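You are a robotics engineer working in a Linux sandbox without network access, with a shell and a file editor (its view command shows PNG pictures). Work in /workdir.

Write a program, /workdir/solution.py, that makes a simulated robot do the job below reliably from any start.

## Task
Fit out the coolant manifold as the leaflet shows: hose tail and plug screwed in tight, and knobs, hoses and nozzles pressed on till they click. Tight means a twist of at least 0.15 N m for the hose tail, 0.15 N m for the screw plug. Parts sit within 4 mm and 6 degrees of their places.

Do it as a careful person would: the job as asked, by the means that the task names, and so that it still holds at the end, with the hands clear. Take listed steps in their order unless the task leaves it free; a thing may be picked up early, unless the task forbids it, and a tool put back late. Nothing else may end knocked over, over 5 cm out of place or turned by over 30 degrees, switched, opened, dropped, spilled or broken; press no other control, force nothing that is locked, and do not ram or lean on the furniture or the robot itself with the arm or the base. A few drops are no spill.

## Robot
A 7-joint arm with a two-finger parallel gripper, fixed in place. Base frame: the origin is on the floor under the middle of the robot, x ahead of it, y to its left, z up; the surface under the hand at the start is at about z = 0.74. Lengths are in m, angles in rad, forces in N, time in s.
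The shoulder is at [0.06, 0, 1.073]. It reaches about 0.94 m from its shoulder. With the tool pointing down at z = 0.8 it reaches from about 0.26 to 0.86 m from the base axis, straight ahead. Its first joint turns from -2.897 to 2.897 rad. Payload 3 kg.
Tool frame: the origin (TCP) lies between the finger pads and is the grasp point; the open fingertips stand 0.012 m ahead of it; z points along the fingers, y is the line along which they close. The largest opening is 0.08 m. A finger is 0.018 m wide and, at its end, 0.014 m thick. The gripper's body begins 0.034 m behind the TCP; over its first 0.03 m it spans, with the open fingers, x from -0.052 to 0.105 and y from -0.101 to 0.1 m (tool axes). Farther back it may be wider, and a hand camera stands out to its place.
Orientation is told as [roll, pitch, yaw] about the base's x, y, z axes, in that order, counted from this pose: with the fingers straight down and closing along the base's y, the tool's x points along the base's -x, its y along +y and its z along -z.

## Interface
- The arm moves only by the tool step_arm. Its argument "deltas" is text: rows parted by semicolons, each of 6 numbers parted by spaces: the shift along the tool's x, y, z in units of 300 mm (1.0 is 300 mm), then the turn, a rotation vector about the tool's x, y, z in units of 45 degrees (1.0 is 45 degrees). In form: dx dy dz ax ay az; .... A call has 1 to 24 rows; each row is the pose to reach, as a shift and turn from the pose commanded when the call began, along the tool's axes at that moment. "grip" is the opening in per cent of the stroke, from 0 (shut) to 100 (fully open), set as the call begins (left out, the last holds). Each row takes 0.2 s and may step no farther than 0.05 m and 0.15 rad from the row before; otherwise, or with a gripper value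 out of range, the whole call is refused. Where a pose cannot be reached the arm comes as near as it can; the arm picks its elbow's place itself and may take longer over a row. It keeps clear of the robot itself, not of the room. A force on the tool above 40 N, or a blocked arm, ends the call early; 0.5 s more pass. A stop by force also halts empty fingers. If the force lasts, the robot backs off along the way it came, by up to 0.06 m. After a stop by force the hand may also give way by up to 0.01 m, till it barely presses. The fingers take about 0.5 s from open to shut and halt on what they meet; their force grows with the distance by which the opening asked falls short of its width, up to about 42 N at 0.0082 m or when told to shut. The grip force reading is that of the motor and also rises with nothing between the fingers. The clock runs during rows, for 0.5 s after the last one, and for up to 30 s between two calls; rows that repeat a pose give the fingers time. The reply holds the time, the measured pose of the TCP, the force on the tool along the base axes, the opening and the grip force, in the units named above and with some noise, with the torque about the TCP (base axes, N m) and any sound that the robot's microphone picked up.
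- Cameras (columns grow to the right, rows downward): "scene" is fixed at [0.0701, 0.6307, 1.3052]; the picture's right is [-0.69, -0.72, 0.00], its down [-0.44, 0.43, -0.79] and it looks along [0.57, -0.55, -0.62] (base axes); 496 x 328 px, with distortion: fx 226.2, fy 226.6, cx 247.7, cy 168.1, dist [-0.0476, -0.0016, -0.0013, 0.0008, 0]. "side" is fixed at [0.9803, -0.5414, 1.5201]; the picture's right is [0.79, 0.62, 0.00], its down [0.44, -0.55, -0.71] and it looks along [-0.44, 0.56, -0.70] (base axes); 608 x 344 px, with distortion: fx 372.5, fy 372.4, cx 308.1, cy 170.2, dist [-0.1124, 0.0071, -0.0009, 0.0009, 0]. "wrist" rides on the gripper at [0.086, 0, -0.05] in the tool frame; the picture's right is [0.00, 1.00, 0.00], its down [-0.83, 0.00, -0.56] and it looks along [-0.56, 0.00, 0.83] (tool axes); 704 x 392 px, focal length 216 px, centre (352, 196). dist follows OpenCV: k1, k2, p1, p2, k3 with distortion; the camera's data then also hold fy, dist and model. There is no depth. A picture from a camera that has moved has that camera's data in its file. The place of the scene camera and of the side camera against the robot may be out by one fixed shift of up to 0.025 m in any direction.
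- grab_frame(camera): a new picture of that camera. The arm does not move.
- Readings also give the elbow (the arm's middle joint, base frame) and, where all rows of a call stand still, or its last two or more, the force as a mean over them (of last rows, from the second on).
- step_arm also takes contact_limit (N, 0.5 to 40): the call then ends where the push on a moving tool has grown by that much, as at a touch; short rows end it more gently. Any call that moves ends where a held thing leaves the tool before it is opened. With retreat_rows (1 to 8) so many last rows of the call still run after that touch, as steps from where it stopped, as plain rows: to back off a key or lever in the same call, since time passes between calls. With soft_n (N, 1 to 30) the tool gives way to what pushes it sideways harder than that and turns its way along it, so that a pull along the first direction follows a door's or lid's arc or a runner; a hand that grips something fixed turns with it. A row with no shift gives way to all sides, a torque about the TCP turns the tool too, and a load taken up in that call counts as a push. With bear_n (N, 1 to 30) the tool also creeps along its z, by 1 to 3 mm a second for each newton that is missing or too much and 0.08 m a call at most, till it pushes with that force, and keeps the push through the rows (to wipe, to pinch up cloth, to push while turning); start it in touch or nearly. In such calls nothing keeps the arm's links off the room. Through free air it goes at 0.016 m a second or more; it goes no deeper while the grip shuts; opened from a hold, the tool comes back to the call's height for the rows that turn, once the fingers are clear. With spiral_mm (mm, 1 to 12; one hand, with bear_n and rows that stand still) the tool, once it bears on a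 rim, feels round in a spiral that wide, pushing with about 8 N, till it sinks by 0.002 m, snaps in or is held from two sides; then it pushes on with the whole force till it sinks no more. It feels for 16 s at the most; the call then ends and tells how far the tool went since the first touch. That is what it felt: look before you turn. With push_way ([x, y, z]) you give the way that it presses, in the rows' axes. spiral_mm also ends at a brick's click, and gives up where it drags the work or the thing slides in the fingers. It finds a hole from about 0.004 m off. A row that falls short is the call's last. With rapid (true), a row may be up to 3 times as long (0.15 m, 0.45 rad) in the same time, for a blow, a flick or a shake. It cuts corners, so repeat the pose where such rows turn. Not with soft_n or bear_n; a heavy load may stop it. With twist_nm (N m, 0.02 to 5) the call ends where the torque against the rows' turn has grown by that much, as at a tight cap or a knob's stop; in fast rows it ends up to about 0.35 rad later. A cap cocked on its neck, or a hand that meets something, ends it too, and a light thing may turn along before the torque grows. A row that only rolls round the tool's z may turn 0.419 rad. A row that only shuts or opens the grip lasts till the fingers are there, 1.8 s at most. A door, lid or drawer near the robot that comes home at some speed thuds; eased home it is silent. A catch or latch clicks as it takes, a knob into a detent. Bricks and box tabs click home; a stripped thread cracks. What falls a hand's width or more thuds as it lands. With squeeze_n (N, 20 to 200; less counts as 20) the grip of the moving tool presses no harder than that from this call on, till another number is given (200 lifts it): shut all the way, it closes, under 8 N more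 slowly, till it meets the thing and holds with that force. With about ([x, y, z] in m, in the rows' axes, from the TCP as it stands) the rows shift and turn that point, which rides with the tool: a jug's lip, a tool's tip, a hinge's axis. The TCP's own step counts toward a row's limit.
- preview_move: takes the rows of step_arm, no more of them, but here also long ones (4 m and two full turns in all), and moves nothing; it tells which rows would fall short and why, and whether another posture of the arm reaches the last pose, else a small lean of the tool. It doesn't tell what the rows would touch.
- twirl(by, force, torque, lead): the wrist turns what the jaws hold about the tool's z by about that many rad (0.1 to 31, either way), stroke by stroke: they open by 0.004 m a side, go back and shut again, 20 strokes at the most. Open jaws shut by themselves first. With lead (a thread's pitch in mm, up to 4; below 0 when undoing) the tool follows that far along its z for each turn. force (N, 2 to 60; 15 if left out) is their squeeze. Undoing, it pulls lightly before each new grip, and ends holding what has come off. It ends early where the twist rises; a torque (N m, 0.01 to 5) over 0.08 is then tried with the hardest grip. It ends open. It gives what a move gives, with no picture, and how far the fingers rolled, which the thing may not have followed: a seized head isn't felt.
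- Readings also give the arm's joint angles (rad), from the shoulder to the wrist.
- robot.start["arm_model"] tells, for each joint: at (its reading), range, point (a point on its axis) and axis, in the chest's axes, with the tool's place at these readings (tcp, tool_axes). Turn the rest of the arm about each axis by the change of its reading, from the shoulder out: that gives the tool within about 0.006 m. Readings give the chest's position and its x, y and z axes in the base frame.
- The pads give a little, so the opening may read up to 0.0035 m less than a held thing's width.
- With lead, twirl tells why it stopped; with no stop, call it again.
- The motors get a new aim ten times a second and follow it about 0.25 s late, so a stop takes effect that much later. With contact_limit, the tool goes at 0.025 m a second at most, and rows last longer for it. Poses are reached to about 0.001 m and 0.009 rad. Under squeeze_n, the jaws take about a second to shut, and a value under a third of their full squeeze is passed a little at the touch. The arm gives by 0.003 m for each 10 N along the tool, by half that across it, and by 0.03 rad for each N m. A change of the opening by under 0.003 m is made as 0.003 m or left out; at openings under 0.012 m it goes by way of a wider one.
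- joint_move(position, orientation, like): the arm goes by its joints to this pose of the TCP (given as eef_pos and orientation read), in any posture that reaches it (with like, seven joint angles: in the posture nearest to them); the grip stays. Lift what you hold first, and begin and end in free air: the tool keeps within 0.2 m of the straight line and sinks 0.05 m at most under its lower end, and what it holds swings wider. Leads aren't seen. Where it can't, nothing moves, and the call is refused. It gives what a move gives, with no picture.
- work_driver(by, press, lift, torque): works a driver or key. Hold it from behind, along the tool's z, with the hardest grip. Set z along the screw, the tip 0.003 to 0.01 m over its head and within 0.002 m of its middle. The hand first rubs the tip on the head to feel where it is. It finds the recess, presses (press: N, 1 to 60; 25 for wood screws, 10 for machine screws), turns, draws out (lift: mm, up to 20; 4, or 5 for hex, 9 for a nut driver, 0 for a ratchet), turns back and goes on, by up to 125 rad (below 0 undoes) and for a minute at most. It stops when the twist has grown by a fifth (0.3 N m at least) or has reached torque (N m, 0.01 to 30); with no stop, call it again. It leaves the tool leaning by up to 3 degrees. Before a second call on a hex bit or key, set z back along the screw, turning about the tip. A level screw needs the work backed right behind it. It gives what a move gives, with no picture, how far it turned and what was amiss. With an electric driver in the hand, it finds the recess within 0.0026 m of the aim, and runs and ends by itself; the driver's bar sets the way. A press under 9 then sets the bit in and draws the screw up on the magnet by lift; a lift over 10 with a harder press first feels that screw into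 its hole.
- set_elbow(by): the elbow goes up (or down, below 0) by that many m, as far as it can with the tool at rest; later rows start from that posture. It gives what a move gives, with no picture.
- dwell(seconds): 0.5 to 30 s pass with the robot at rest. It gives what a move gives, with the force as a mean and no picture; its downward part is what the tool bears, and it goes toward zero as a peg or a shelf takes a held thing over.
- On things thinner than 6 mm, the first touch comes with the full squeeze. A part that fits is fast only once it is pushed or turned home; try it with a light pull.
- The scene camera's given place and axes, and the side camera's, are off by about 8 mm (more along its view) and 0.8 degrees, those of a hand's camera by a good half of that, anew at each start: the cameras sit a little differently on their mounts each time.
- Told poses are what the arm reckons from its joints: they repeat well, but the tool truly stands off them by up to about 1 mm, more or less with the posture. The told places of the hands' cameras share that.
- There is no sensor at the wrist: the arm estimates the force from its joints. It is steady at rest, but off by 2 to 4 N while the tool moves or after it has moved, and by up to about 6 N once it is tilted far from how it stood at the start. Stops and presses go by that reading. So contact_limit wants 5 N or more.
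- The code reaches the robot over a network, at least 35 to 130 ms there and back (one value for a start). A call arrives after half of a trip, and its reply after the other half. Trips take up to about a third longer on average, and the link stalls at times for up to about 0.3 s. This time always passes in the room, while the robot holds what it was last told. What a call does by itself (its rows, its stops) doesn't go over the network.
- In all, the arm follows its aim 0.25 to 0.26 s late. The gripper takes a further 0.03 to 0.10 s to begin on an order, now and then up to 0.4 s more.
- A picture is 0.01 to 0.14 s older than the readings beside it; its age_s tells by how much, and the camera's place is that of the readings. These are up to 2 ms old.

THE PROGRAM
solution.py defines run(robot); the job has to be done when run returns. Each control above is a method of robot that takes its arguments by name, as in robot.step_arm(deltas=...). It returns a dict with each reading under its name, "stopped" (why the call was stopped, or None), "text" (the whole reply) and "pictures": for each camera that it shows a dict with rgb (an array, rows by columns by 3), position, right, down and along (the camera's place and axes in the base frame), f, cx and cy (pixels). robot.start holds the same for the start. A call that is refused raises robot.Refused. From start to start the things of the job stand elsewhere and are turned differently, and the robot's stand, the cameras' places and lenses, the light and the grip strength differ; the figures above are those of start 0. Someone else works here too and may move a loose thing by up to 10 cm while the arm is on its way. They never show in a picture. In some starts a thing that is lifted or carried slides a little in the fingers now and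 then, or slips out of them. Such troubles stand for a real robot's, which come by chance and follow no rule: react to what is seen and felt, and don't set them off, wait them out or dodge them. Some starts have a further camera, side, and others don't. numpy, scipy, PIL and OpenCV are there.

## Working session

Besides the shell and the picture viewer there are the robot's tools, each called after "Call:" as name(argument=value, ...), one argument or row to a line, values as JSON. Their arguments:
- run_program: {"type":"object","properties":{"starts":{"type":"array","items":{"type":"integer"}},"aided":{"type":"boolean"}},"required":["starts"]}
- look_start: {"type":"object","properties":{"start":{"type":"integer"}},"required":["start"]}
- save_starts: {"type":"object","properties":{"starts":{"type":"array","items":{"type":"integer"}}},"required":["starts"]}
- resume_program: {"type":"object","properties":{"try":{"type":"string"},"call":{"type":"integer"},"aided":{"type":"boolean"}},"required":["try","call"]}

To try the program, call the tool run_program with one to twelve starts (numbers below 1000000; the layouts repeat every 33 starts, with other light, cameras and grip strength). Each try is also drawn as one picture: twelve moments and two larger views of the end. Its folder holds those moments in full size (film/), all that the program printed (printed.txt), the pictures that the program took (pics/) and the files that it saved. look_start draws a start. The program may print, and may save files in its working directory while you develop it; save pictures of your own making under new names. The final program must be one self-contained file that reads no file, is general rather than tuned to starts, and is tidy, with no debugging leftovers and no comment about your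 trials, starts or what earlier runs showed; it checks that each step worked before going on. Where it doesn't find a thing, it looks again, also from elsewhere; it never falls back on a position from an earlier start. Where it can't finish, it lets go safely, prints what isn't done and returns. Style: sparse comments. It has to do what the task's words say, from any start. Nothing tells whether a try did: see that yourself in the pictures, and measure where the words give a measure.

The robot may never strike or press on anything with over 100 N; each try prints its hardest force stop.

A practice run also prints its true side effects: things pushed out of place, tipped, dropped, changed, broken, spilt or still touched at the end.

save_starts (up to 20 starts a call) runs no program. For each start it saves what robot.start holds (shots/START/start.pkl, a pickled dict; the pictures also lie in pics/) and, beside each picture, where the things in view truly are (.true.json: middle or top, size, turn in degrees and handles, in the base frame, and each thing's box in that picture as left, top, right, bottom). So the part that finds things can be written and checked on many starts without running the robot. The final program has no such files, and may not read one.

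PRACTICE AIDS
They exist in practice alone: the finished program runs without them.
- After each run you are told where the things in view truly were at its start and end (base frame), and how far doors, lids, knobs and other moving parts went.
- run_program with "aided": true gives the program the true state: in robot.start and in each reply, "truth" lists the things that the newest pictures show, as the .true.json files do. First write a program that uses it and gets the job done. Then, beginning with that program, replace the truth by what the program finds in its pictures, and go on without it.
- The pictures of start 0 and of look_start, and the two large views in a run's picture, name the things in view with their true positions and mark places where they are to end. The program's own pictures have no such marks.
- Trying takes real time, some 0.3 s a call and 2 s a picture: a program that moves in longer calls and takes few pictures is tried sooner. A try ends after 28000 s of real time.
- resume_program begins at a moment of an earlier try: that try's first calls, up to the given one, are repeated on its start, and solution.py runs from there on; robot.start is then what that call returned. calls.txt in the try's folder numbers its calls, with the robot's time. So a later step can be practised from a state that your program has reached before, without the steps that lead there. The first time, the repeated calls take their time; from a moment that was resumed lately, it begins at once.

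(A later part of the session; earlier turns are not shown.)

```bash
cd /workdir; cat src/a_geom.py src/b_shapes.py src/e_arm.py
```

```text
"""Fits out the coolant manifold: hose tail, plug, three knobs, three hoses, three nozzles.

Poses are 4x4 matrices in the base frame, in metres; drawings of things are in millimetres.
The manifold's frame lies on its top, with x toward the balls and y toward the IN hole.
"""
from collections import namedtuple
from functools import lru_cache
from itertools import combinations, product

import cv2
import numpy as np
from scipy.spatial import ConvexHull, cKDTree
from scipy.spatial.transform import Rotation

MM = 1e-3
DEG = np.pi / 180
X, Y, Z = np.eye(3)
DOWN = np.diag([-1., 1., -1.])


class Trouble(Exception):
    """A step did not work."""


# ---------------------------------------------------------------- geometry

def turn(vector):
    return Rotation.from_rotvec(vector).as_matrix()


def turn_of(R):
    return Rotation.from_matrix(R).as_rotvec()


def pose(p=(0, 0, 0), R=np.eye(3)):
    T = np.eye(4)
    T[:3, :3], T[:3, 3] = R, p
    return T


def inv(T):
    return np.linalg.inv(T)


def apply(T, points):
    return points @ np.swapaxes(T[..., :3, :3], -1, -2) + T[..., None, :3, 3]


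def shifted(T, by):
    T = T.copy()
    T[..., :3, 3] += by
    return T


def norm(v):
    return np.linalg.norm(v, axis=-1)


def tilt_of(T):
    return np.arccos(np.clip(T[2, 2], -1, 1))


def heading(v):
    return np.arctan2(v[1], v[0])


def wrap(angle):
    return (angle + np.pi) % (2 * np.pi) - np.pi


def swing(a, b):
    """The shortest turn from unit vector a to b, as a rotation vector."""
    axis = np.cross(a, b)
    return axis / (norm(axis) + 1e-12) * np.arctan2(norm(axis), a @ b)


def facing(yaw, pitch=0.):
    """Hand orientation; a positive pitch lifts the camera."""
    return turn(Z * yaw) @ turn(Y * pitch) @ DOWN


class Boxes:
    """Oriented boxes, each given as (frame, low corner, high corner)."""

    def __init__(self, items):
        signs = np.array(list(product((-1, 1), repeat=3)))
        self.half = np.array([np.subtract(high, low) for _, low, high in items]) * MM / 2
        frames = np.array([T @ pose(np.add(low, high) * MM / 2) for T, low, high in items])
        self.basis = np.hstack(frames[:, :3, :3])
        self.offset = np.einsum('bi,bij->bj', frames[:, :3, 3], frames[:, :3, :3]).ravel()
        self.corners = apply(frames, signs * self.half[:, None])

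    def local(self, points):
        return (points @ self.basis - self.offset).reshape(*points.shape[:-1], len(self.half), 3)

    def distance(self, points):
        d = np.abs(self.local(points)) - self.half
        return norm(np.maximum(d, 0)) + np.minimum(d.max(-1), 0)

    def hide(self, eye, points):
        start = self.local(eye)
        ray = self.local(points) - start + 1e-12
        a, b = (-self.half - start) / ray, (self.half - start) / ray
        near, far = np.minimum(a, b).max(-1), np.maximum(a, b).min(-1)
        return ((near < far) & (far > 0) & (near < 1 - 4 * MM / norm(points - eye)[:, None])).any(-1)

    def edges(self, step):
        pairs = [(i, i | bit) for i in range(8) for bit in (1, 2, 4) if not i & bit]
        return np.concatenate([np.linspace(c[i], c[j], 2 + int(norm(c[i] - c[j]) / step))
                               for c in self.corners for i, j in pairs])


CAMERA = pose((.086, 0, -.05), turn(-34.2 * DEG * Y) @ turn(90 * DEG * Z))
FINGER_BOXES = 6
FULL_GAP = .08


@lru_cache(None)
def hand_boxes(gap_mm, in_view=False):
    """The hand in the tool frame, fingers first; in_view keeps only what its camera can see."""
    here, g = pose(), gap_mm / 2
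    items = []
    for side in (here, pose(R=turn(Z * np.pi))):
        items += [(side, (-9, g, -8), (9, g + 14.5, 12.5)), (side, (-10, g, -20), (10, g + 21, -8)),
                  (side, (-11, g, -36), (11, g + 27, -20))]
    items += [(here, (-22, -92, -100), (22, 92, -34)), (here, (-22, -101, -100), (22, 101, -42))]
    if not in_view:
        items += [(here, (-32, -60, -110), (32, 60, -60)), (here, (-53, -18, -110), (0, 18, -43)),
                  (here, (0, -7, -130), (100, 7, -68)), (CAMERA, (-13, -10, -28), (13, 17, -3)),
                  (here, (-58, -58, -180), (58, 58, -100)), (here, (-80, -80, -290), (80, 80, -170))]
    return Boxes(items)


def hand(gap, in_view=False):
    return hand_boxes(int(round(gap / MM)), in_view)


def fingertips(T, gap):
    """Height of the fingers' lowest corner."""
    return apply(T, hand(gap).corners[:FINGER_BOXES].reshape(-1, 3))[:, 2].min()


# ---------------------------------------------------------------- the things

def lathe(*profile, sides=32, at=(0, 0)):
    """Corners of a convex body from (radius, height) pairs."""
    a = np.arange(sides) * 2 * np.pi / sides
    return MM * np.concatenate([np.c_[at[0] + r * np.cos(a), at[1] + r * np.sin(a), np.full(sides, z)]
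                                for r, z in profile])


def ball(centre, top, at=(0, 0), radius=8.4):
    angles = np.linspace(-.6, np.arcsin((top - centre) / radius), 7)
    return lathe(*[(radius * np.cos(a), centre + radius * np.sin(a)) for a in angles], at=at)


def skin_of(pieces, spacing=5):
    """Points about that many millimetres apart on convex pieces."""
    points = []
    for corners in pieces:
        faces = corners[ConvexHull(corners).simplices]
        points.append(np.linspace(faces, np.roll(faces, 1, 1), 9)[[0, 4, 2, 6, 1, 3, 5, 7]].reshape(-1, 3))
    points = np.concatenate(points)
    return points[np.unique(np.round(points / (spacing * MM)), axis=0, return_index=True)[1]]


class Shape:
    """A kind of part, drawn upright on its foot as convex pieces.

    hold: height of the TCP and width of the grip when it is fitted; entry: how far it sinks onto
    its seat; zones: (from, to, width) of the stretches that can be gripped; lying: tilt at rest
    on its side; repeat: the turn after which it looks the same, 0 if round.
    """

    def __init__(self, name, colour, pieces, hold, entry, zones, lying=90, repeat=0, screw=False):
        self.name, self.colour, self.pieces, self.screw = name, colour, pieces, screw
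        self.hold, self.width = np.multiply(hold, MM)
        self.entry, self.zones = entry * MM, np.multiply(zones, MM)
        self.lying, self.repeat = lying * DEG, repeat * DEG
        corners = np.concatenate(pieces)
        self.hull = corners[ConvexHull(corners).vertices]
        self.height = corners[:, 2].max()
        self.middle = (corners.min(0) + corners.max(0)) / 2
        self.skin, self.fine_skin = skin_of(pieces), skin_of(pieces, 1.5)
        self.bulk = Z * (self.zones[0, :2].mean() if self.height < .06 else self.height / 2)
        self.keyed = repeat >= 180


def hose(name, beads):
    length = 32 + 20 * beads
    bead = ((10.2, -1), (11.7, 2), (11.8, 5), (11.9, 8), (11, 11), (10.3, 15), (8, 19))
    pieces = [lathe((11.6, 0), (11.6, 12.4), (8.9, 18))]
    pieces += [lathe(*[(r, z + 20 * k) for r, z in bead]) for k in range(1, beads + 1)]
    pieces.append(ball(length - 6.6, length))
    zones = [(20 * k, 20 * k + 11, 23.8) for k in {beads, beads - 1}]
    return Shape(name, 'blue', pieces, (length - 24, 23.8), 12, zones)


def spout():
    a = np.arange(20) * np.pi / 10

    def ring(bend, on, radius=6.85):
        along, out = np.array([0, -np.sin(bend), np.cos(bend)]), np.array([0, np.cos(bend), np.sin(bend)])
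        centre = np.array([0, -8.2, 27.8]) + 8.2 * out + on * along
        return MM * (centre + radius * (np.outer(np.cos(a), out) + np.outer(np.sin(a), X)))

    rings = [ring(0, -9)] + [ring(bend, 0) for bend in np.linspace(0, np.pi / 2, 4)]
    tip = np.vstack([rings[-1], ring(np.pi / 2, 8.5), ring(np.pi / 2, 17.9, 4.3)])
    return [np.vstack(pair) for pair in zip(rings, rings[1:])] + [tip]


def fan():
    return MM * np.array([(3.3 * i, width * j, z) for i in (-1, 1) for j in (-1, 1)
                          for width, z in ((7.1, 14), (21.4, 49.5))])


TAIL = Shape('hose tail', 'brass',
             [lathe((6.8, 0), (8, 2), (8, 6)), lathe((14.4, 6), (14.4, 17.4), sides=6), lathe((5.8, 17.4), (5.8, 46))]
             + [lathe((6.9, z), (5.8, z + 6.5)) for z in (26.5, 33, 39.5)],
             (20.5, 28.8), 6, [(6, 17.7, 28.8), (20, 45, 12.6)], lying=102, repeat=60, screw=True)
PLUG = Shape('plug', 'black', [lathe((5, 0), (6, 2), (6, 6)), lathe((12.9, 6), (12.9, 18))],
             (20.5, 25.8), 6, [(6, 18, 25.8)], screw=True)
KNOB = Shape('knob', 'red', [lathe((13.6, 0), (13.6, 18)), lathe((14.5, 11), (14.5, 18))],
             (15, 29), 10, [(0, 18, 29)])
SHORT, MEDIUM, LONG = hose('short hose', 2), hose('medium hose', 4), hose('long hose', 6)
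ROUND = Shape('round nozzle', 'orange', [lathe((11.7, 0), (11.7, 12.3), (4.4, 45))],
              (15, 23.4), 12, [(0, 14, 23.4)], lying=102)
FLAT = Shape('flat nozzle', 'orange', [lathe((11.8, 0), (11.8, 12.4), (5, 24)), fan()],
             (38, 6.6), 12, [(0, 13, 23.6), (27, 49, 6.6)], lying=102, repeat=180)
BENT = Shape('bent nozzle', 'orange', [lathe((11.8, 0), (11.8, 12.3), (6.85, 22))] + spout(),
             (15, 23.6), 12, [(0, 13, 23.6)], lying=102, repeat=360)

ROWS = (55.1, 0, -55.1)
ROW_OFF = 20.5
HOLE_OFF = 112
THREAD = 1.25
BALLS = [piece for y in ROWS for piece in (lathe((14.3, 0), (14.3, 7.6), sides=6, at=(ROW_OFF, y)),
                                           ball(13.4, 19.9, (ROW_OFF, y)))]
STEMS = [piece for y in ROWS for piece in (lathe((9.8, 0), (9.8, 7.7), sides=6, at=(-ROW_OFF, y)),
                                           lathe((4, 7.7), (4, 17), (2.8, 18.2), at=(-ROW_OFF, y)))]
HOLES = [lathe((8.1, -.4), at=(0, HOLE_OFF)), lathe((6.5, -.4), at=(0, -HOLE_OFF))]
TOP = [MM * np.array([(i * x, j * y, 0) for i in (-1, 1) for j in (-1, 1) for x, y in ((38, 131), (34, 135.3))])]
FITTINGS = skin_of(BALLS + STEMS)
PEGS = np.concatenate([lathe((r, -2), sides=8, at=(-26.5, side * y)) for side, r in ((1, 7.5), (-1, 3))
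                       for y in (235, 300, 365)] + [lathe((7.5, -2), sides=8, at=(47.5, y)) for y in (235, 300, 365)])

TABLE = -32
BLOCKS = [((-38, -135, TABLE), (38, 135, 0)), ((-65, 202, TABLE), (87, 398, -8)),
          ((-65, -398, TABLE), (87, -202, -8))]
TABS = [((-17, -160, TABLE), (17, 160, -20)), ((-3, 180, TABLE), (25, 420, -22)),
        ((-3, -420, TABLE), (25, -180, -22))]
LEDGE = .024
BACK_WALL = .35
LEAN = pose((0, 0, 6 * MM), turn(30 * DEG * Y))
LEAFLET = [(LEAN, (0, -210, -5), (8, 210, 300)), (LEAN, (0, -120, 60), (160, 120, 300)),
           (pose(), (0, -210, 0), (193, 210, 4))]
SHEET = [apply(LEAN, MM * np.array(list(product((0, 3), (-210, 210), (0, 297)))))]

# The leaflet in its order: picture number, shape, foot of the seated part, the hose it sits on.
Step = namedtuple('Step', 'picture shape foot under')
STEPS = ([Step(2, TAIL, (0, HOLE_OFF, -6), None), Step(3, PLUG, (0, -HOLE_OFF, -6), None)]
         + [Step(4, KNOB, (-ROW_OFF, y, 8), None) for y in ROWS]
         + [Step(5, shape, (ROW_OFF, y, 8), None) for shape, y in zip((SHORT, MEDIUM, LONG), ROWS)]
         + [Step(picture, shape, (ROW_OFF, y, under.height / MM - 4), under)
            for picture, shape, under, y in zip((6, 7, 8), (ROUND, FLAT, BENT), (SHORT, MEDIUM, LONG), ROWS)])


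# ---------------------------------------------------------------- the arm

def lean_and_yaw(T):
    lean = swing(-Z, T[:3, 2])
    return lean, heading(turn(-lean) @ -T[:3, 0])


def unwound(T, q):
    """The hand's yaw, counted on the side of the wrist's dead zone that posture q is on."""
    rough = q[0] + q[2] - q[6]
    return rough + wrap(lean_and_yaw(T)[1] - rough)


def leg(a, b, yaw_a, yaw_b, step=.03):
    """Poses from a (left out) to b, a row apart."""
    lean_a, lean_b = lean_and_yaw(a)[0], lean_and_yaw(b)[0]
    count = max(norm(b[:3, 3] - a[:3, 3]) / step, (abs(yaw_b - yaw_a) + norm(lean_b - lean_a)) / .12)
    return np.array([pose(a[:3, 3] + t * (b[:3, 3] - a[:3, 3]),
                          turn(lean_a + t * (lean_b - lean_a)) @ facing(yaw_a + t * (yaw_b - yaw_a)))
                     for t in np.linspace(0, 1, int(count) + 2)[1:]])


class Arm:
    """The robot's calls, its latest readings and its reach."""

    def __init__(self, robot):
        self.robot, start = robot, robot.start
        model = start['arm_model']
        chest = pose(start['chest position'], np.array(start['chest axes']).T)
        self.pivots = apply(chest, np.array(model['point']))
        self.axes = np.array(model['axis']) @ chest[:3, :3].T
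        self.axes /= norm(self.axes)[:, None]
        self.spins = np.cross(np.eye(3), self.axes[:, None])
        self.tool = chest @ pose(model['tcp'], np.array(model['tool_axes']).T)
        self.at = np.array(model['at'])
        self.low, self.high = np.array(model['range']).T
        self.low[3] = .52
        self.clicks = 0
        self.read(start)

    def read(self, reply):
        self.T = pose(reply['eef_pos'], Rotation.from_euler('xyz', reply['orientation']).as_matrix() @ DOWN)
        self.q = np.array(reply['joint angles'])
        self.force = np.array(reply.get('mean force', reply['ft_force']))
        self.torque = np.array(reply['ft_torque'])
        self.gap, self.elbow = reply['finger_gap'], np.array(reply['elbow'])
        self.stopped, self.squeezing = reply['stopped'], reply['grip_force'] > 5
        self.clicks += any(word in str(reply.get('heard')) for word in ('snap', 'click'))
        return reply

    @property
    def yaw(self):
        return unwound(self.T, self.q)

    def forward(self, q):
        R, p, axes, pivots = np.eye(3), np.zeros(3), [], []
        for axis, pivot, K, angle in zip(self.axes, self.pivots, self.spins, q - self.at):
            axes.append(R @ axis)
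            pivots.append(R @ pivot + p)
            R = R @ (np.eye(3) + np.sin(angle) * K + (1 - np.cos(angle)) * K @ K)
            p = pivots[-1] - R @ pivot
        T = pose(p, R) @ self.tool
        return T, np.c_[np.cross(axes, T[:3, 3] - pivots), .3 * np.array(axes)].T

    def solve(self, T, q, margin, centring):
        for _ in range(25):
            q = np.clip(q, self.low + margin, self.high - margin)
            now, J = self.forward(q)
            error = np.r_[T[:3, 3] - now[:3, 3], .3 * turn_of(T[:3, :3] @ now[:3, :3].T)]
            if norm(error) < 5e-4:
                return q
            inverse = J.T @ np.linalg.inv(J @ J.T + 1e-4 * np.eye(6))
            step = inverse @ error - centring * q[2] * (np.eye(7) - inverse @ J)[2]
            q = q + step * min(1, .6 / np.abs(step).max())
        return None

    def posture(self, T):
        """Joint angles that reach T with the elbow up and well inside their ranges, or None."""
        if norm(T[:3, 3] - .21 * T[:3, 2] - self.pivots[1]) > .81:
            return None
        azimuth = heading(T[:3, 3] - self.pivots[0])
        roll = wrap(lean_and_yaw(T)[1] - azimuth - np.pi / 4) + np.pi / 4
        q = self.solve(T, np.array([azimuth, .4, 0, 2, 0, .7, -roll]), .14, .5)
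        # A steeply leaning hand keeps off the straight wrist, where the arm can flip over.
        return None if q is None or (T[2, 2] > -.85 and (q[5] < .4 or abs(q[4]) > 2)) else q

    def can_follow(self, poses):
        q = self.q
        for T in poses[::-2][::-1]:
            q = self.solve(T, q, .02, 0)
            if q is None:
                return False
        return True

    def rows(self, steps, **options):
        """One call; steps are poses in the frame of the tool as last commanded."""
        table = np.c_[steps[:, :3, 3] / .3, turn_of(steps[:, :3, :3]) / (np.pi / 4)]
        deltas = '; '.join(' '.join(f'{value:.6f}' for value in row) for row in table)
        return self.read(self.robot.step_arm(deltas=deltas, **options))

    def follow(self, poses, **options):
        for part in np.array_split(poses, np.ceil(len(poses) / 21)):
            self.rows(inv(self.T) @ np.r_[part, part[[-1] * 3]], **options)
            if self.stopped:
                raise Trouble(f'the arm was stopped: {self.stopped}')
            if self.off(part[-1]) > .015:
                raise Trouble('the arm fell short')

    def off(self, T, point=np.zeros(3)):
        return norm(apply(T, point) - apply(self.T, point))[0] + .06 * norm(turn_of(T[:3, :3] @ self.T[:3, :3].T))

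    def move(self, T, step=.03, **options):
        """A straight move with less than half a turn."""
        yaw = self.yaw
        self.follow(leg(self.T, T, yaw, yaw + wrap(lean_and_yaw(T)[1] - yaw), step), **options)

    def settle(self, T, point=np.zeros(3)):
        """Corrects the pose till the given point of the tool frame is where T has it."""
        for _ in range(4):
            if self.off(T, point) < .5 * MM:
                break
            self.move(T)

    def nudge(self, shift=np.zeros(3), rotation=np.zeros(3), **options):
        """Adds to the commanded pose, in the base's axes, and feels the force at rest."""
        R = self.T[:3, :3]
        return self.rows(np.array([pose(shift @ R, turn(rotation @ R))] * 4), **options)

    def raise_elbow(self):
        """Brings the elbow back over the line to the wrist if it has wandered sideways."""
        across = np.cross(Z, self.T[:3, 3] - .21 * self.T[:3, 2] - self.pivots[1])
        if abs((self.elbow - self.pivots[1]) @ across) > .1 * norm(across):
            self.read(self.robot.set_elbow(by=.1))

    def grip(self, gap):
        self.rows(np.array([pose()] * 5), grip=float(np.clip(100 * gap / FULL_GAP, 0, 100)))
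```

```bash
cd /workdir; cat src/g_job.py
```

```text
# ---------------------------------------------------------------- the job

class Job:
    def __init__(self, robot):
        self.robot, self.arm, self.eye = robot, Arm(robot), Eye(robot.start)
        self.bench = None
        self.thing = self.grip = None
        self.todo = list(STEPS)
        self.stale = False

    # ---- getting about

    def look(self):
        picture = self.robot.grab_frame(camera='wrist')['pictures']['wrist']
        return View(self.eye, picture, self.arm.T[:3, 3], self.arm.gap)

    def route(self, goal, obstacles, margin):
        """Legs up, across and down to goal that keep the margin, or None."""
        arm, bench = self.arm, self.bench
        q = arm.posture(goal)
        if q is None:
            return None
        load = apply(self.grip.held, self.thing.shape.skin) if self.grip else None
        start, yaws = arm.T, (arm.yaw, unwound(goal, q))
        lowest = min(start[2, 3], goal[2, 3])
        for level, back in product(np.arange(lowest, bench.table + .42, .025), (None, .0, .08, .16)):
            a, b = (shifted(T, Z * max(level - T[2, 3], 0)) for T in (start, goal))
            stops = [(a, yaws[0]), (b, yaws[1])]
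            if back is not None:
                if level < bench.table + .12:
                    continue
                for k, (T, yaw) in enumerate(list(stops)):
                    inward = T[:3, 3] - back * bench.frame[:3, 0]
                    inward[:2] *= np.clip(norm(inward[:2]), .42, .72) / norm(inward[:2])
                    stops.insert(1 + k, (pose(inward, facing(yaw)), yaw))
            across = np.concatenate([leg(p, r, u, v) for (p, u), (r, v) in zip(stops, stops[1:])])
            checked = np.concatenate([[a]] + [leg(p, r, u, v, .012) for (p, u), (r, v) in zip(stops, stops[1:])])
            if obstacles.clearance(checked, arm.gap, load) < margin:
                continue
            legs = [leg(start, a, yaws[0], yaws[0]), across, leg(b, goal, yaws[1], yaws[1])]
            if arm.can_follow(np.concatenate(legs)):
                return [part for part, length in zip(legs, (a[2, 3] - start[2, 3], 1, b[2, 3] - goal[2, 3])) if length > MM]
        return None

    def go(self, goal):
        if not self.grip:
            self.arm.raise_elbow()
        obstacles = self.bench.obstacles(self.thing if self.grip else None)
        legs = self.route(goal, obstacles, .014) or self.route(goal, obstacles, .005)
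        for poses in legs or ():
            self.arm.follow(poses)
        return bool(legs)

    def travel(self, goal):
        if not self.go(goal):
            raise Trouble('there is no free way')

    def viewpoints(self, target, height, count, thing=None):
        """Poses from which the camera sees target from well different sides."""
        obstacles, others = self.bench.obstacles(), self.bench.obstacles(thing)
        ahead = heading(self.bench.frame[:3, 0])
        options = []
        for yaw, pitch, rise in product(np.arange(-100, 181, 20) * DEG, np.array([-24, -12, 0, 14]) * DEG, (0, .03, .07)):
            R = facing(ahead + yaw, pitch)
            for back in (0, .05, .1):
                T = pose(target - (height + rise) * R[:, 2] - back * target / norm(target[:2]) * (1, 1, 0), R)
                options.append((T, abs(yaw) / 25 + abs(pitch) / 3 + 3 * rise + 3 * back))
        chosen, sides = [], []
        while options and len(chosen) < count:
            rays = np.array([apply(T, CAMERA[:3, 3])[0] - target for T, _ in options])
            rays /= norm(rays)[:, None]
            spread = np.arccos(np.clip(rays @ np.array(sides).T, -1, 1)).min(1) if sides else np.zeros(len(rays))
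            for k in np.argsort([cost for _, cost in options] - np.minimum(spread, .9)):
                T = options[k][0]
                options[k] = None
                q = apply(inv(T @ CAMERA), target)[0]
                if (abs(q[0]) < q[2] and -.6 * q[2] < q[1] < .2 * q[2] and obstacles.clearance(T[None], FULL_GAP) > .018
                        and not others.blocks_sight(apply(T, CAMERA[:3, 3])[0], target) and self.arm.posture(T) is not None):
                    chosen.append(T)
                    sides.append(rays[k])
                    break
            options = [option for option in options if option]
        return sorted(chosen, key=lambda T: abs(unwound(T, self.arm.posture(T)) - self.arm.yaw))

    def views_from(self, poses):
        views = []
        if self.arm.gap < FULL_GAP - .005:
            self.arm.grip(FULL_GAP)
        for T in poses:
            if self.go(T):
                views.append(self.look())
        return views

    # ---- finding things

    def find_manifold(self):
        start = self.robot.start
        table = .74
        view = View(self.eye, start['pictures']['wrist'], start['eef_pos'], start['finger_gap'])
        height = max(self.arm.T[2, 3], table + .3)
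        for azimuth in np.array([0, 25, 50, 75, -25, -50, -75, 0]) * DEG:
            frame = spot_manifold(view, table)
            if frame is not None:
                return frame, view
            there = pose(turn(Z * azimuth) @ (.42, 0, height), facing(azimuth))
            self.arm.move(pose(self.arm.T[:3, 3] * (1, 1, 0) + height * Z, self.arm.T[:3, :3]), grip=100)
            self.arm.move(there)
            view = self.look()
        raise Trouble('the manifold was not found')

    def place_leaflet(self, views):
        rim = np.array([self.bench.at(.16, y) for y in np.linspace(-.25, .25, 11)])
        views = sorted(views, key=lambda view: -view.sees(rim).sum())[:6]
        leaflet, score = spot_leaflet(views, self.bench.frame)
        if score > .3:
            self.bench.leaflet = leaflet

    def calibrate(self, views, reaches):
        """Fits the manifold's pose and the camera's mount together."""
        bench = self.bench
        views = [view for view in views if norm(view.camera[:3, 3] - bench.frame[:3, 3]) < .42]
        spread = [.01, .01, .01, 1e-5, 1e-5, .03]
        bench.frame = fit(FITTING_GROUPS, bench.frame, views, reaches, spread, eye=self.eye)
        bench.frame = fit(MANIFOLD_GROUPS, bench.frame, views, (2, 2, 2), spread, eye=self.eye)
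        return share(agreement(FITTING_GROUPS, bench.frame, views))

    def survey_views(self, shift):
        spots = [(-.17, y, 1) for y in (-.3, 0, .3)] + [(.05, y, 2) for y in (.42, .21, 0, -.22, -.44)]
        views = []
        for x, y, count in spots:
            target = self.bench.at(x + shift, y + 2 * shift, .02)
            views += self.views_from(self.viewpoints(target, .21 + abs(shift) / 2, count))
        return views

    def survey(self, views=None):
        """Finds all parts that are still loose, from more sides if need be."""
        bench = self.bench
        wanted = [step.shape for step in self.todo]
        views = views or self.survey_views(0)
        for shift in (.05, -.05, None):
            self.place_leaflet(views)
            loose = bench.find(wanted, views)
            bench.things = [thing for thing in bench.things if thing.seated] + loose
            if len(loose) == len(wanted) or shift is None:
                break
            views = views[-13:] + self.survey_views(shift)

    def set_up(self):
        arm = self.arm
        frame, view = self.find_manifold()
        self.bench = bench = Bench(frame)
        ahead = heading(frame[:3, 0])
        views = [view]
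        arm.move(pose(arm.T[:3, 3] * (1, 1, 0) + max(arm.T[2, 3], bench.table + .28) * Z, arm.T[:3, :3]), grip=100)
        for side in (1, -1):
            arm.move(pose(bench.at(-.1, .1 * side, .25), facing(ahead - .3 * side)))
            views.append(self.look())
        self.calibrate(views, (12, 10, 8, 6, 4, 3))
        self.place_leaflet(views)
        views += self.survey_views(0)
        self.calibrate(views, (8, 6, 4, 3, 2))
        self.survey(views)
        close = []
        for y, height in ((.06, .075), (-.06, .075), (0, .1)):
            close += self.views_from(self.viewpoints(bench.at(0, y, .04), height, 3))
        if self.calibrate(close + views, (6, 4, 3, 2, 2)) < .5:
            raise Trouble('the manifold does not show clearly')
        self.place_leaflet(views)
        for thing in bench.things:
            thing.T = bench.refine(thing.shape, thing.T, bench.best_views(thing.middle, views))[0]

    def confirm(self, view):
        if any(self.bench.shows_gone(thing, view) for thing in self.bench.things if not thing.seated):
            self.stale = True
            raise Trouble('something has been moved')

    def inspect(self, thing):
        """Two near views of a thing."""
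        height = .075 + thing.skin[:, 2].max() - thing.middle[2]
        views = self.views_from(self.viewpoints(thing.middle, height, 2, thing))
        if len(views) < 2:
            views += self.views_from(self.viewpoints(thing.middle, height + .06, 3, thing))
        if len(views) < 2:
            raise Trouble(f'the {thing.shape.name} cannot be looked at')
        return views

    def locate(self, thing):
        """Measures where a loose thing is now; gives the views used."""
        views = self.inspect(thing)
        found, _ = self.bench.identify([thing.shape], [thing.middle], heading(thing.T[:3, 2]), views,
                                       known=[(thing.shape, thing.T)])
        if found:
            thing.T = found.T
        for view in views:
            self.confirm(view)
        if not found:
            self.stale = True
            raise Trouble(f'the {thing.shape.name} is not where it was')
        return views

    # ---- handling

    def take(self, thing, grip, views):
        """Shuts the fingers on a thing, after a last look from just above it."""
        arm, shape = self.arm, thing.shape
        arm.grip(grip.opening)
        self.travel(shifted(grip.T, Z * (thing.skin[:, 2].max() + .018 - fingertips(grip.T, grip.opening))))
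        view = self.look()
        self.confirm(view)
        T, counts = self.bench.refine(shape, thing.T, views + [view])
        shift = (apply(T, shape.middle)[0] - thing.middle) * (1, 1, 0)
        if norm(shift) > .003 or (counts[-1, 0] < .35 * counts[-1, 1] and len(thing.failed) < 2):
            raise Trouble(f'the {shape.name} has shifted')
        goal = shifted(grip.T, shift)
        arm.settle(shifted(goal, Z * (arm.T[2, 3] - goal[2, 3])))
        arm.move(shifted(goal, .003 * Z), step=.005, contact_limit=9)
        arm.move(goal)
        arm.settle(goal)
        arm.grip(0)
        self.thing, self.grip = thing, grip
        grip.held, grip.gap = pose((inv(arm.T) @ goal)[:3, 3] * (1, 0, 1)) @ grip.held, arm.gap
        self.check_grip()

    def lift(self):
        """Raises the held thing; if it slides far in the fingers, it is put back."""
        before = inv(self.grip.held)[:3, 3]
        self.arm.move(shifted(self.arm.T, .03 * Z), step=.01)
        self.look_in_hand()
        slide = norm(inv(self.grip.held)[:3, 3] - before)
        if slide > .012:
            self.set_down(shifted(self.arm.T, min(slide - .03, 0) * Z))
            raise Trouble(f'the {self.thing.shape.name} stayed behind')

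    def holding(self):
        return self.grip is not None and self.arm.gap > .003

    def check_grip(self):
        if not self.holding():
            raise Trouble(f'the {self.thing.shape.name} is not in the hand')

    def look_in_hand(self):
        """Measures how the held thing sits between the fingers."""
        self.check_grip()
        grip, shape, view = self.grip, self.thing.shape, self.look()
        spins = shape is TAIL and abs(grip.held[2, 2]) > .95

        def fitted(held, freedom=.12):
            spread = [.0015, .0004, .002, freedom / 10, freedom, .15 if spins else freedom / 10]
            T = fit(group(shape), view.tool @ held, [view], (8, 6, 4, 3, 2, 2), spread, None, view.tool[:3, :3],
                    inv(held)[:3, 3])
            hits, total = agreement(group(shape), T, [view])[0]
            return inv(view.tool) @ T, hits / (total + 20)

        changes = [[SPINS[2]] if spins else [],
                   [pose(-slide * view.tool[2, :3]) for slide in np.arange(.004, min(shape.height, .042), .005)],
                   [pose(R=turn(Y * tilt * DEG)) for tilt in (7, -7, 18, -18, 35, -35)]]
        best, most = fitted(grip.held)
        most += .05
        for options in changes:
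            if most > .72 and abs(self.arm.gap - grip.gap) < 1.5 * MM:
                break
            for found, score in [fitted(change @ (best if most > .4 else grip.held)) for change in options]:
                if score > most + .05:
                    best, most = found, score
        # A lean too small to measure counts as none.
        lean = swing(best[:3, 2], grip.planned[:3, 2])
        if norm(lean) < min(3 * DEG, MM / norm(best[:3, 3])):
            best = fitted(pose(R=turn(lean)) @ best, 1e-4)[0]
        if most > .3:
            grip.held, grip.gap = best, self.arm.gap

    def feel_down(self, goal, point, limit, step=1.2 * MM, zero=None):
        """Lowers the hand toward goal till it pushes with limit or a part clicks; keeps the push straight."""
        arm = self.arm
        target, clicks = apply(goal, point)[0], arm.clicks
        if zero is None:
            arm.nudge(-.5 * MM * Z)
            zero = arm.force
        for _ in range(60):
            load, error = arm.force - zero, target - apply(arm.T, point)[0]
            if load[2] > limit or arm.clicks > clicks or arm.stopped or error[2] > 2.5 * MM:
                break
            sideways = norm(load[:2])
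            shift = .3 * MM * load[:2] * max(1 - 1.2 / (sideways + 1e-9), 0) + .5 * error[:2] * (sideways < 2.5)
            rotation = turn_of(goal[:3, :3] @ arm.T[:3, :3].T)
            arm.nudge(np.r_[shift, -step * (1 + .4 * (load[2] > 4))], .5 * rotation * (norm(rotation) > .008))
        return zero

    def ease(self, zero):
        """Takes the load off the tool."""
        for _ in range(4):
            load = self.arm.force - zero
            if norm(load) < 2:
                break
            radial = self.arm.T[:3, 3] * (1, 1, 0) / norm(self.arm.T[:2, 3])
            self.arm.nudge(MM * (.35 * load + .1 * load[2] * Z + .15 * (load[2] * radial + load @ radial * Z)))

    def release_width(self, T):
        """An opening with which the fingers, rising from T, pass the held thing."""
        passing = apply(self.grip.held, self.thing.shape.skin) - np.arange(0, .06, .004)[:, None, None] * T[2, :3]
        openings = np.minimum(self.arm.gap + np.array([.009, .016, .028, .04]), FULL_GAP)
        return max(openings, key=lambda gap: min(hand(gap).distance(passing)[..., :FINGER_BOXES].min(), .002))

    def let_go(self):
        """Opens the fingers and lifts them off the thing."""
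        arm, thing = self.arm, self.thing
        thing.T = arm.T @ self.grip.held
        opening, self.grip = self.release_width(arm.T), None
        arm.grip(opening)
        self.rise_from(thing)

    def rise_from(self, thing):
        arm = self.arm
        arm.move(shifted(arm.T, Z * max(thing.skin[:, 2].max() + .02 - fingertips(arm.T, arm.gap), .02)), step=.01)
< truncated lines 317-324 >
    def over(self, spot, yaw):
        """The hand's pose with the held thing set down at spot."""
        R = facing(yaw, self.resting_pitch(self.bench.support(spot[None])[0] > spot[2] + .01)[0])
        return self.bench.laid(self.thing.shape, R @ self.grip.held[:3, :3], spot) @ inv(self.grip.held)

    def places(self):
        """Free spots with a yaw of the hand, those first from which the held thing is best taken again."""
        arm, bench, shape = self.arm, self.bench, self.thing.shape
        obstacles = bench.obstacles(self.thing)
        spots = [bench.at(x, y) for x in (-.16, -.2, -.24) for y in np.arange(-.25, .26, .05)]
        spots.sort(key=lambda spot: abs(norm(spot[:2]) - .5) + .1 * norm(spot - arm.T[:3, 3])
                   - 3 * min(obstacles.tree.query(spot)[0], .13))
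        batches = [(some, 30, .02) for some in np.split(np.array(spots), 11)]
        if self.resting_pitch(True)[1] > self.resting_pitch(False)[1]:
            batches.insert(0, ([bench.at(-.05, y) for y in (-.218, -.267, -.332, -.382, .218, .267, .332, .382)], 15, 0))
        for some, step, margin in batches:
            options = []
            for spot in some:
                yaws = heading(spot) + np.arange(0, 360, step) * DEG
                goals = np.array([self.over(spot, yaw) for yaw in yaws])
                room = obstacles.room(goals, self.release_width(goals[0]))
                merits = np.zeros(len(yaws))
                for k, T in enumerate(goals @ self.grip.held):
                    if tilt_of(T) > .5:
                        thing = Thing(shape, bench.laid(shape, toppled(shape, T[:3, :3]), spot))
                        grip = handling_grip(arm, obstacles, thing, square_grips)
                        merits[k] = grip.merit if grip else 0
                merits += (np.roll(merits, 1) + np.roll(merits, -1)) / 2 - 3 * np.abs(wrap(yaws - heading(spot) - .7))
                merits += np.minimum(room[:, 2], .02) / MM + 100 * min(obstacles.tree.query(spot)[0], .06)
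                for yaw, goal, merit, (_, beside, around) in zip(yaws, goals, merits, room):
                    above = shifted(goal, .025 * Z)
                    if (beside > max(margin, MM) and around > 0 and reachable(arm, goal)
                            and obstacles.clearance(above[None], arm.gap) > max(.8 * margin, .01)
                            and obstacles.tree.query(apply(goal @ self.grip.held, shape.skin))[0].min() > .008):
                        options.append((merit, spot, yaw))
            yield from (option[1:] for option in sorted(options, key=lambda option: -option[0])[:8])

    def set_down(self, goal):
        """Lowers the held thing till it stands, which it should at goal, and lets go."""
        arm = self.arm
        spare = self.bench.obstacles(self.thing).room(goal[None], self.release_width(goal))[0].min()
        zero = self.feel_down(shifted(goal, .007 * Z), np.zeros(3), 4.5, 2.5 * MM)
        self.ease(self.feel_down(shifted(goal, -np.clip(spare, 0, .006) * Z), np.zeros(3), 4.5, zero=zero))
        self.let_go()

    def put_down(self):
        """Sets the held thing down in the open, as near to upright as the grip allows."""
        thing = self.thing
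        for spot, yaw in self.places():
            if self.go(shifted(self.over(spot, yaw), .025 * Z)):
                break
        else:
            raise Trouble('there is no free place on the table')
        self.look_in_hand()
        goal = self.over(spot, yaw)
        self.arm.move(shifted(goal, .02 * Z))
        self.set_down(goal)
        thing.T = self.bench.laid(thing.shape, toppled(thing.shape, thing.T[:3, :3]), thing.middle)

    # ---- fitting

    def bring_over(self, seat):
        """Holds the thing just over its seat; gives the hand's pose with the thing home."""
        arm, shape, grip = self.arm, self.thing.shape, self.grip
        self.travel(shifted(seat @ inv(grip.held), Z * (shape.entry + .02)))
        self.look_in_hand()
        goal, foot = seat @ inv(grip.held), grip.held[:3, 3]
        room = self.bench.obstacles(self.thing).room(np.array([goal, shifted(goal, Z * shape.entry)]), arm.gap + .008)
        askew = norm(turn_of(grip.planned[:3, :3].T @ grip.held[:3, :3]))
        fussy = shape.screw and len(self.thing.failed) < 4
        if (askew > (4 if fussy else 20) * DEG or (fussy and norm(foot[:2]) > .0025) or arm.posture(goal) is None
                or not -.0075 < arm.gap - grip.width < .004 or (room < NEEDED_ROOM - 1.5 * MM).any()):
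            raise Trouble(f'the {shape.name} has slid in the fingers')
        arm.move(shifted(goal, Z * (shape.entry + .012)), step=.01)
        arm.settle(shifted(goal, Z * (shape.entry + .012)), foot)
        arm.move(shifted(goal, Z * (shape.entry + .002)), step=.005)
        return goal

    def feel_round(self, zero):
        self.ease(zero)
        self.arm.nudge(bear_n=9, spiral_mm=4, push_way=list(-Z @ self.arm.T[:3, :3]))

    def stroke_start(self):
        """Where the hand is to begin short strokes round a screw; None if it has room to go all round."""
        arm = self.arm
        poses = pose(arm.T[:3, 3]) @ SPINS @ pose(R=facing(0))
        room = self.bench.obstacles(self.thing).room(poses, arm.gap + .008)[:, 2]
        if room.min() > 2 * MM:
            return None
        room[[arm.posture(T) is None for T in poses]] = -1
        room = np.min([np.roll(room, k) for k in range(5)], 0)
        near = np.abs(wrap(np.arange(len(poses)) * 15 * DEG - arm.yaw)) < 90 * DEG
        return poses[np.argmax(room + near)]

    def tighten(self, level):
        """Turns the screw in till the twist rises twice running, or rises and the fingers then slide round."""
        arm, start = self.arm, self.stroke_start()
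        rolled, stops = 0, []
        while rolled < 50 and stops[-2:] != [True, True]:
            by = 1 if start is not None or stops[-1:] == [True] else 10
            R = facing(arm.yaw) if start is None else start[:3, :3]
            if stops:
                arm.move(pose(np.r_[self.thing.T[:2, 3], level + by * THREAD * MM / (2 * np.pi)], R))
            elif start is not None:
                arm.move(pose(arm.T[:3, 3], R))
            arm.read(self.robot.twirl(by=by, force=20 if self.thing.shape is TAIL else 35,
                                      torque=.22 if any(stops) or rolled > 30 else .3, lead=THREAD))
            stops.append('twist' in str(arm.stopped))
            rolled += by
        return any(stops)

    def unscrew(self):
        arm = self.arm
        for _ in range(2):
            arm.read(self.robot.twirl(by=-16, force=40, lead=-THREAD))
            if arm.squeezing:
                break
        arm.grip(0)

    def screw_in(self, seat):
        arm = self.arm
        goal = self.bring_over(seat)
        self.feel_round(self.feel_down(goal, self.grip.held[:3, 3], 3.5, .8 * MM))
        self.check_grip()
        self.thing.T = arm.T @ self.grip.held
        self.grip = None
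        tight = self.tighten(goal[2, 3])
        self.rise_from(self.thing)
        return tight

    def resists_pull(self, zero):
        arm = self.arm
        for _ in range(5):
            arm.nudge(.8 * MM * Z)
            if arm.force[2] - zero[2] < -4.5:
                return True
        return False

    def press_home(self, goal):
        """Pushes the held part down till it clicks; gives whether it is fast."""
        arm, foot, clicks = self.arm, self.grip.held[:3, 3], self.arm.clicks
        zero = self.feel_down(goal, foot, 9)
        if arm.clicks == clicks and apply(arm.T, foot)[0, 2] - apply(goal, foot)[0, 2] > self.thing.shape.entry - 3 * MM:
            self.feel_round(zero)
        if arm.clicks == clicks:
            self.feel_down(shifted(goal, -2 * MM * Z), foot, 35, zero=zero)
        if arm.clicks == clicks and not arm.stopped and arm.force[2] - zero[2] > 30:
            arm.nudge(-7 * MM * Z)
        self.ease(zero)
        fast = arm.clicks > clicks or self.resists_pull(zero)
        if fast:
            self.ease(zero)
            self.let_go()
        return fast

    def press_on(self, seat):
        for _ in range(2):
            if self.press_home(self.bring_over(seat)):
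                return True
            self.lift()
        raise Trouble(f'the {self.thing.shape.name} does not click')

    def press_in_place(self, seat):
        """Straightens a held part that is on its seat already, and presses it home."""
        arm, T = self.arm, self.arm.T @ self.grip.held
        goal = turned_like(self.thing, seat) @ inv(self.grip.held)
        arm.move(shifted(goal, Z * (T[2, 3] - seat[2, 3])), step=.002)
        return self.press_home(goal)

    def sits_at(self, thing, seat):
        shape = thing.shape
        thing.T = seat = turned_like(thing, seat)
        views = self.inspect(thing)
        if shape is TAIL:
            thing.T = max(thing.T @ SPINS[:4], key=lambda T: sum(view.cover(shape, T) for view in views))
        thing.T, counts = self.bench.refine(shape, thing.T, views, (8, 6, 4, 3, 2, 2), level=False)
        off, allowed = inv(seat) @ thing.T, (6 if shape.screw or thing.tries > 3 else 4.7) * DEG
        return (share(counts) > .4 and norm(apply(off, shape.middle) - shape.middle)[0] < .004 and off[2, 3] < .0025
                and tilt_of(off) < allowed and (not shape.keyed or abs(heading(off[:3, 0])) < allowed))

    def seat_of(self, step):
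        seat = self.bench.frame @ pose(np.multiply(step.foot, MM))
        if step.under:
            hose = next(thing for thing in self.bench.things if thing.shape is step.under)
            seat[:3, 3] = apply(hose.T, (step.under.height - step.under.entry) * Z)[0]
        return seat

    def is_at(self, thing, step):
        off = inv(self.seat_of(step)) @ thing.T
        return (norm(off[:2, 3]) < .005 and abs(off[2, 3]) < thing.shape.entry + .003 and tilt_of(off) < 15 * DEG
                and turned_like(thing, self.seat_of(step))[:3, 0] @ thing.T[:3, 0] > .8)

    def choose(self):
        """The step of the present picture, and the part, that are easiest to do next."""
        options = [(step, thing) for step in self.todo if step.picture == self.todo[0].picture
                   for thing in self.bench.things if thing.shape is step.shape and not thing.seated]
        if not options:
            self.stale = True
            raise Trouble(f'the {self.todo[0].shape.name} was not found')
        merits = []
        for step, thing in options:
            if self.is_at(thing, step):
                return step, thing
        for step, thing in options:
            grip = fitting_grip(self.arm, self.bench.obstacles(thing), thing, self.seat_of(step))
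            merits.append(min(grip.merit if grip else 0, 22) - 5 * thing.tries)
            if merits[-1] == 22:
                break
        return options[int(np.argmax(merits))]

    def make_room(self, thing, seat):
        """Moves the loose part that keeps the hand from a thing."""
        bench = self.bench
        near = [other for other in bench.things
                if other is not thing and not other.seated and norm((other.middle - thing.middle)[:2]) < .13]
        for other in sorted(near, key=lambda other: norm(other.middle - thing.middle)):
            if next_grip(self.arm, bench.obstacles(thing, other), thing, seat):
                views = self.locate(other)
                grip = handling_grip(self.arm, bench.obstacles(other), other, square_grips)
                if grip:
                    self.take(other, grip, views)
                    self.lift()
                    return self.put_down()
        raise Trouble(f'the {thing.shape.name} cannot be gripped where it is')

    def attempt(self):
        """One handling of a part: it is fitted, or brought to where it can be taken better."""
        step, thing = self.choose()
        shape, seat = step.shape, self.seat_of(step)
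        thing.tries += 1
        views = self.locate(thing)
        grip = next_grip(self.arm, self.bench.obstacles(thing), thing, seat)
        if grip is None:
            return self.make_room(thing, seat)
        in_place = self.is_at(thing, step)
        try:
            self.take(thing, grip, views)
            if in_place and shape.screw:
                self.unscrew()
            fast = in_place and not shape.screw and self.press_in_place(seat)
            if not fast:
                self.lift()
                if grip.seat is None:
                    return self.put_down()
                fast = self.screw_in(grip.seat) if shape.screw else self.press_on(grip.seat)
        except Trouble:
            thing.failed += [grip.T[:3, :3], self.arm.T[:3, :3]]
            raise
        if not (self.sits_at(thing, seat) and fast):
            raise Trouble(f'the {shape.name} is not home')
        thing.seated = True
        self.todo.remove(step)
        print(f'{shape.name} fitted')

    def review(self):
        """Looks the finished manifold over; a part that is gone is to be fitted again."""
        bench = self.bench
        views = self.views_from(self.viewpoints(bench.at(0, 0, .08), .2, 3))
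        for step in STEPS:
            for thing in [thing for thing in bench.things if thing.shape is step.shape and self.is_at(thing, step)]:
                verdicts = [bench.shows_gone(thing, view) for view in views]
                if verdicts.count(True) > max(verdicts.count(False), 1):
                    thing.seated, self.stale = False, True
                    self.todo.append(step)

    def recover(self):
        """Gets the hand empty and clear after trouble."""
        arm = self.arm
        self.stale |= bool(arm.stopped)
        arm.move(shifted(arm.T, Z * np.clip(self.bench.table + .3 - arm.T[2, 3], 0, .035)), step=.01)
        if self.holding():
            self.look_in_hand()
            self.put_down()
        elif self.grip:
            self.grip, self.stale = None, True
            self.bench.things.remove(self.thing)

    def work(self):
        self.set_up()
        trouble, idle = False, 0
        while self.todo and idle < 16:
            left = len(self.todo)
            try:
                if trouble:
                    self.recover()
                    trouble = False
                if self.stale:
                    self.survey()
                    self.stale = False
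                self.attempt()
                if not self.todo:
                    self.review()
            except (Trouble, self.robot.Refused) as error:
                print(error)
                trouble = True
            idle = 0 if len(self.todo) < left else idle + 1

    def withdraw(self):
        """Sets down whatever is still held and takes the hand away from the work."""
        if self.grip:
            self.recover()
        if self.bench:
            self.travel(pose(self.bench.at(-.18, 0, .3), facing(heading(self.bench.frame[:3, 0]))))
```

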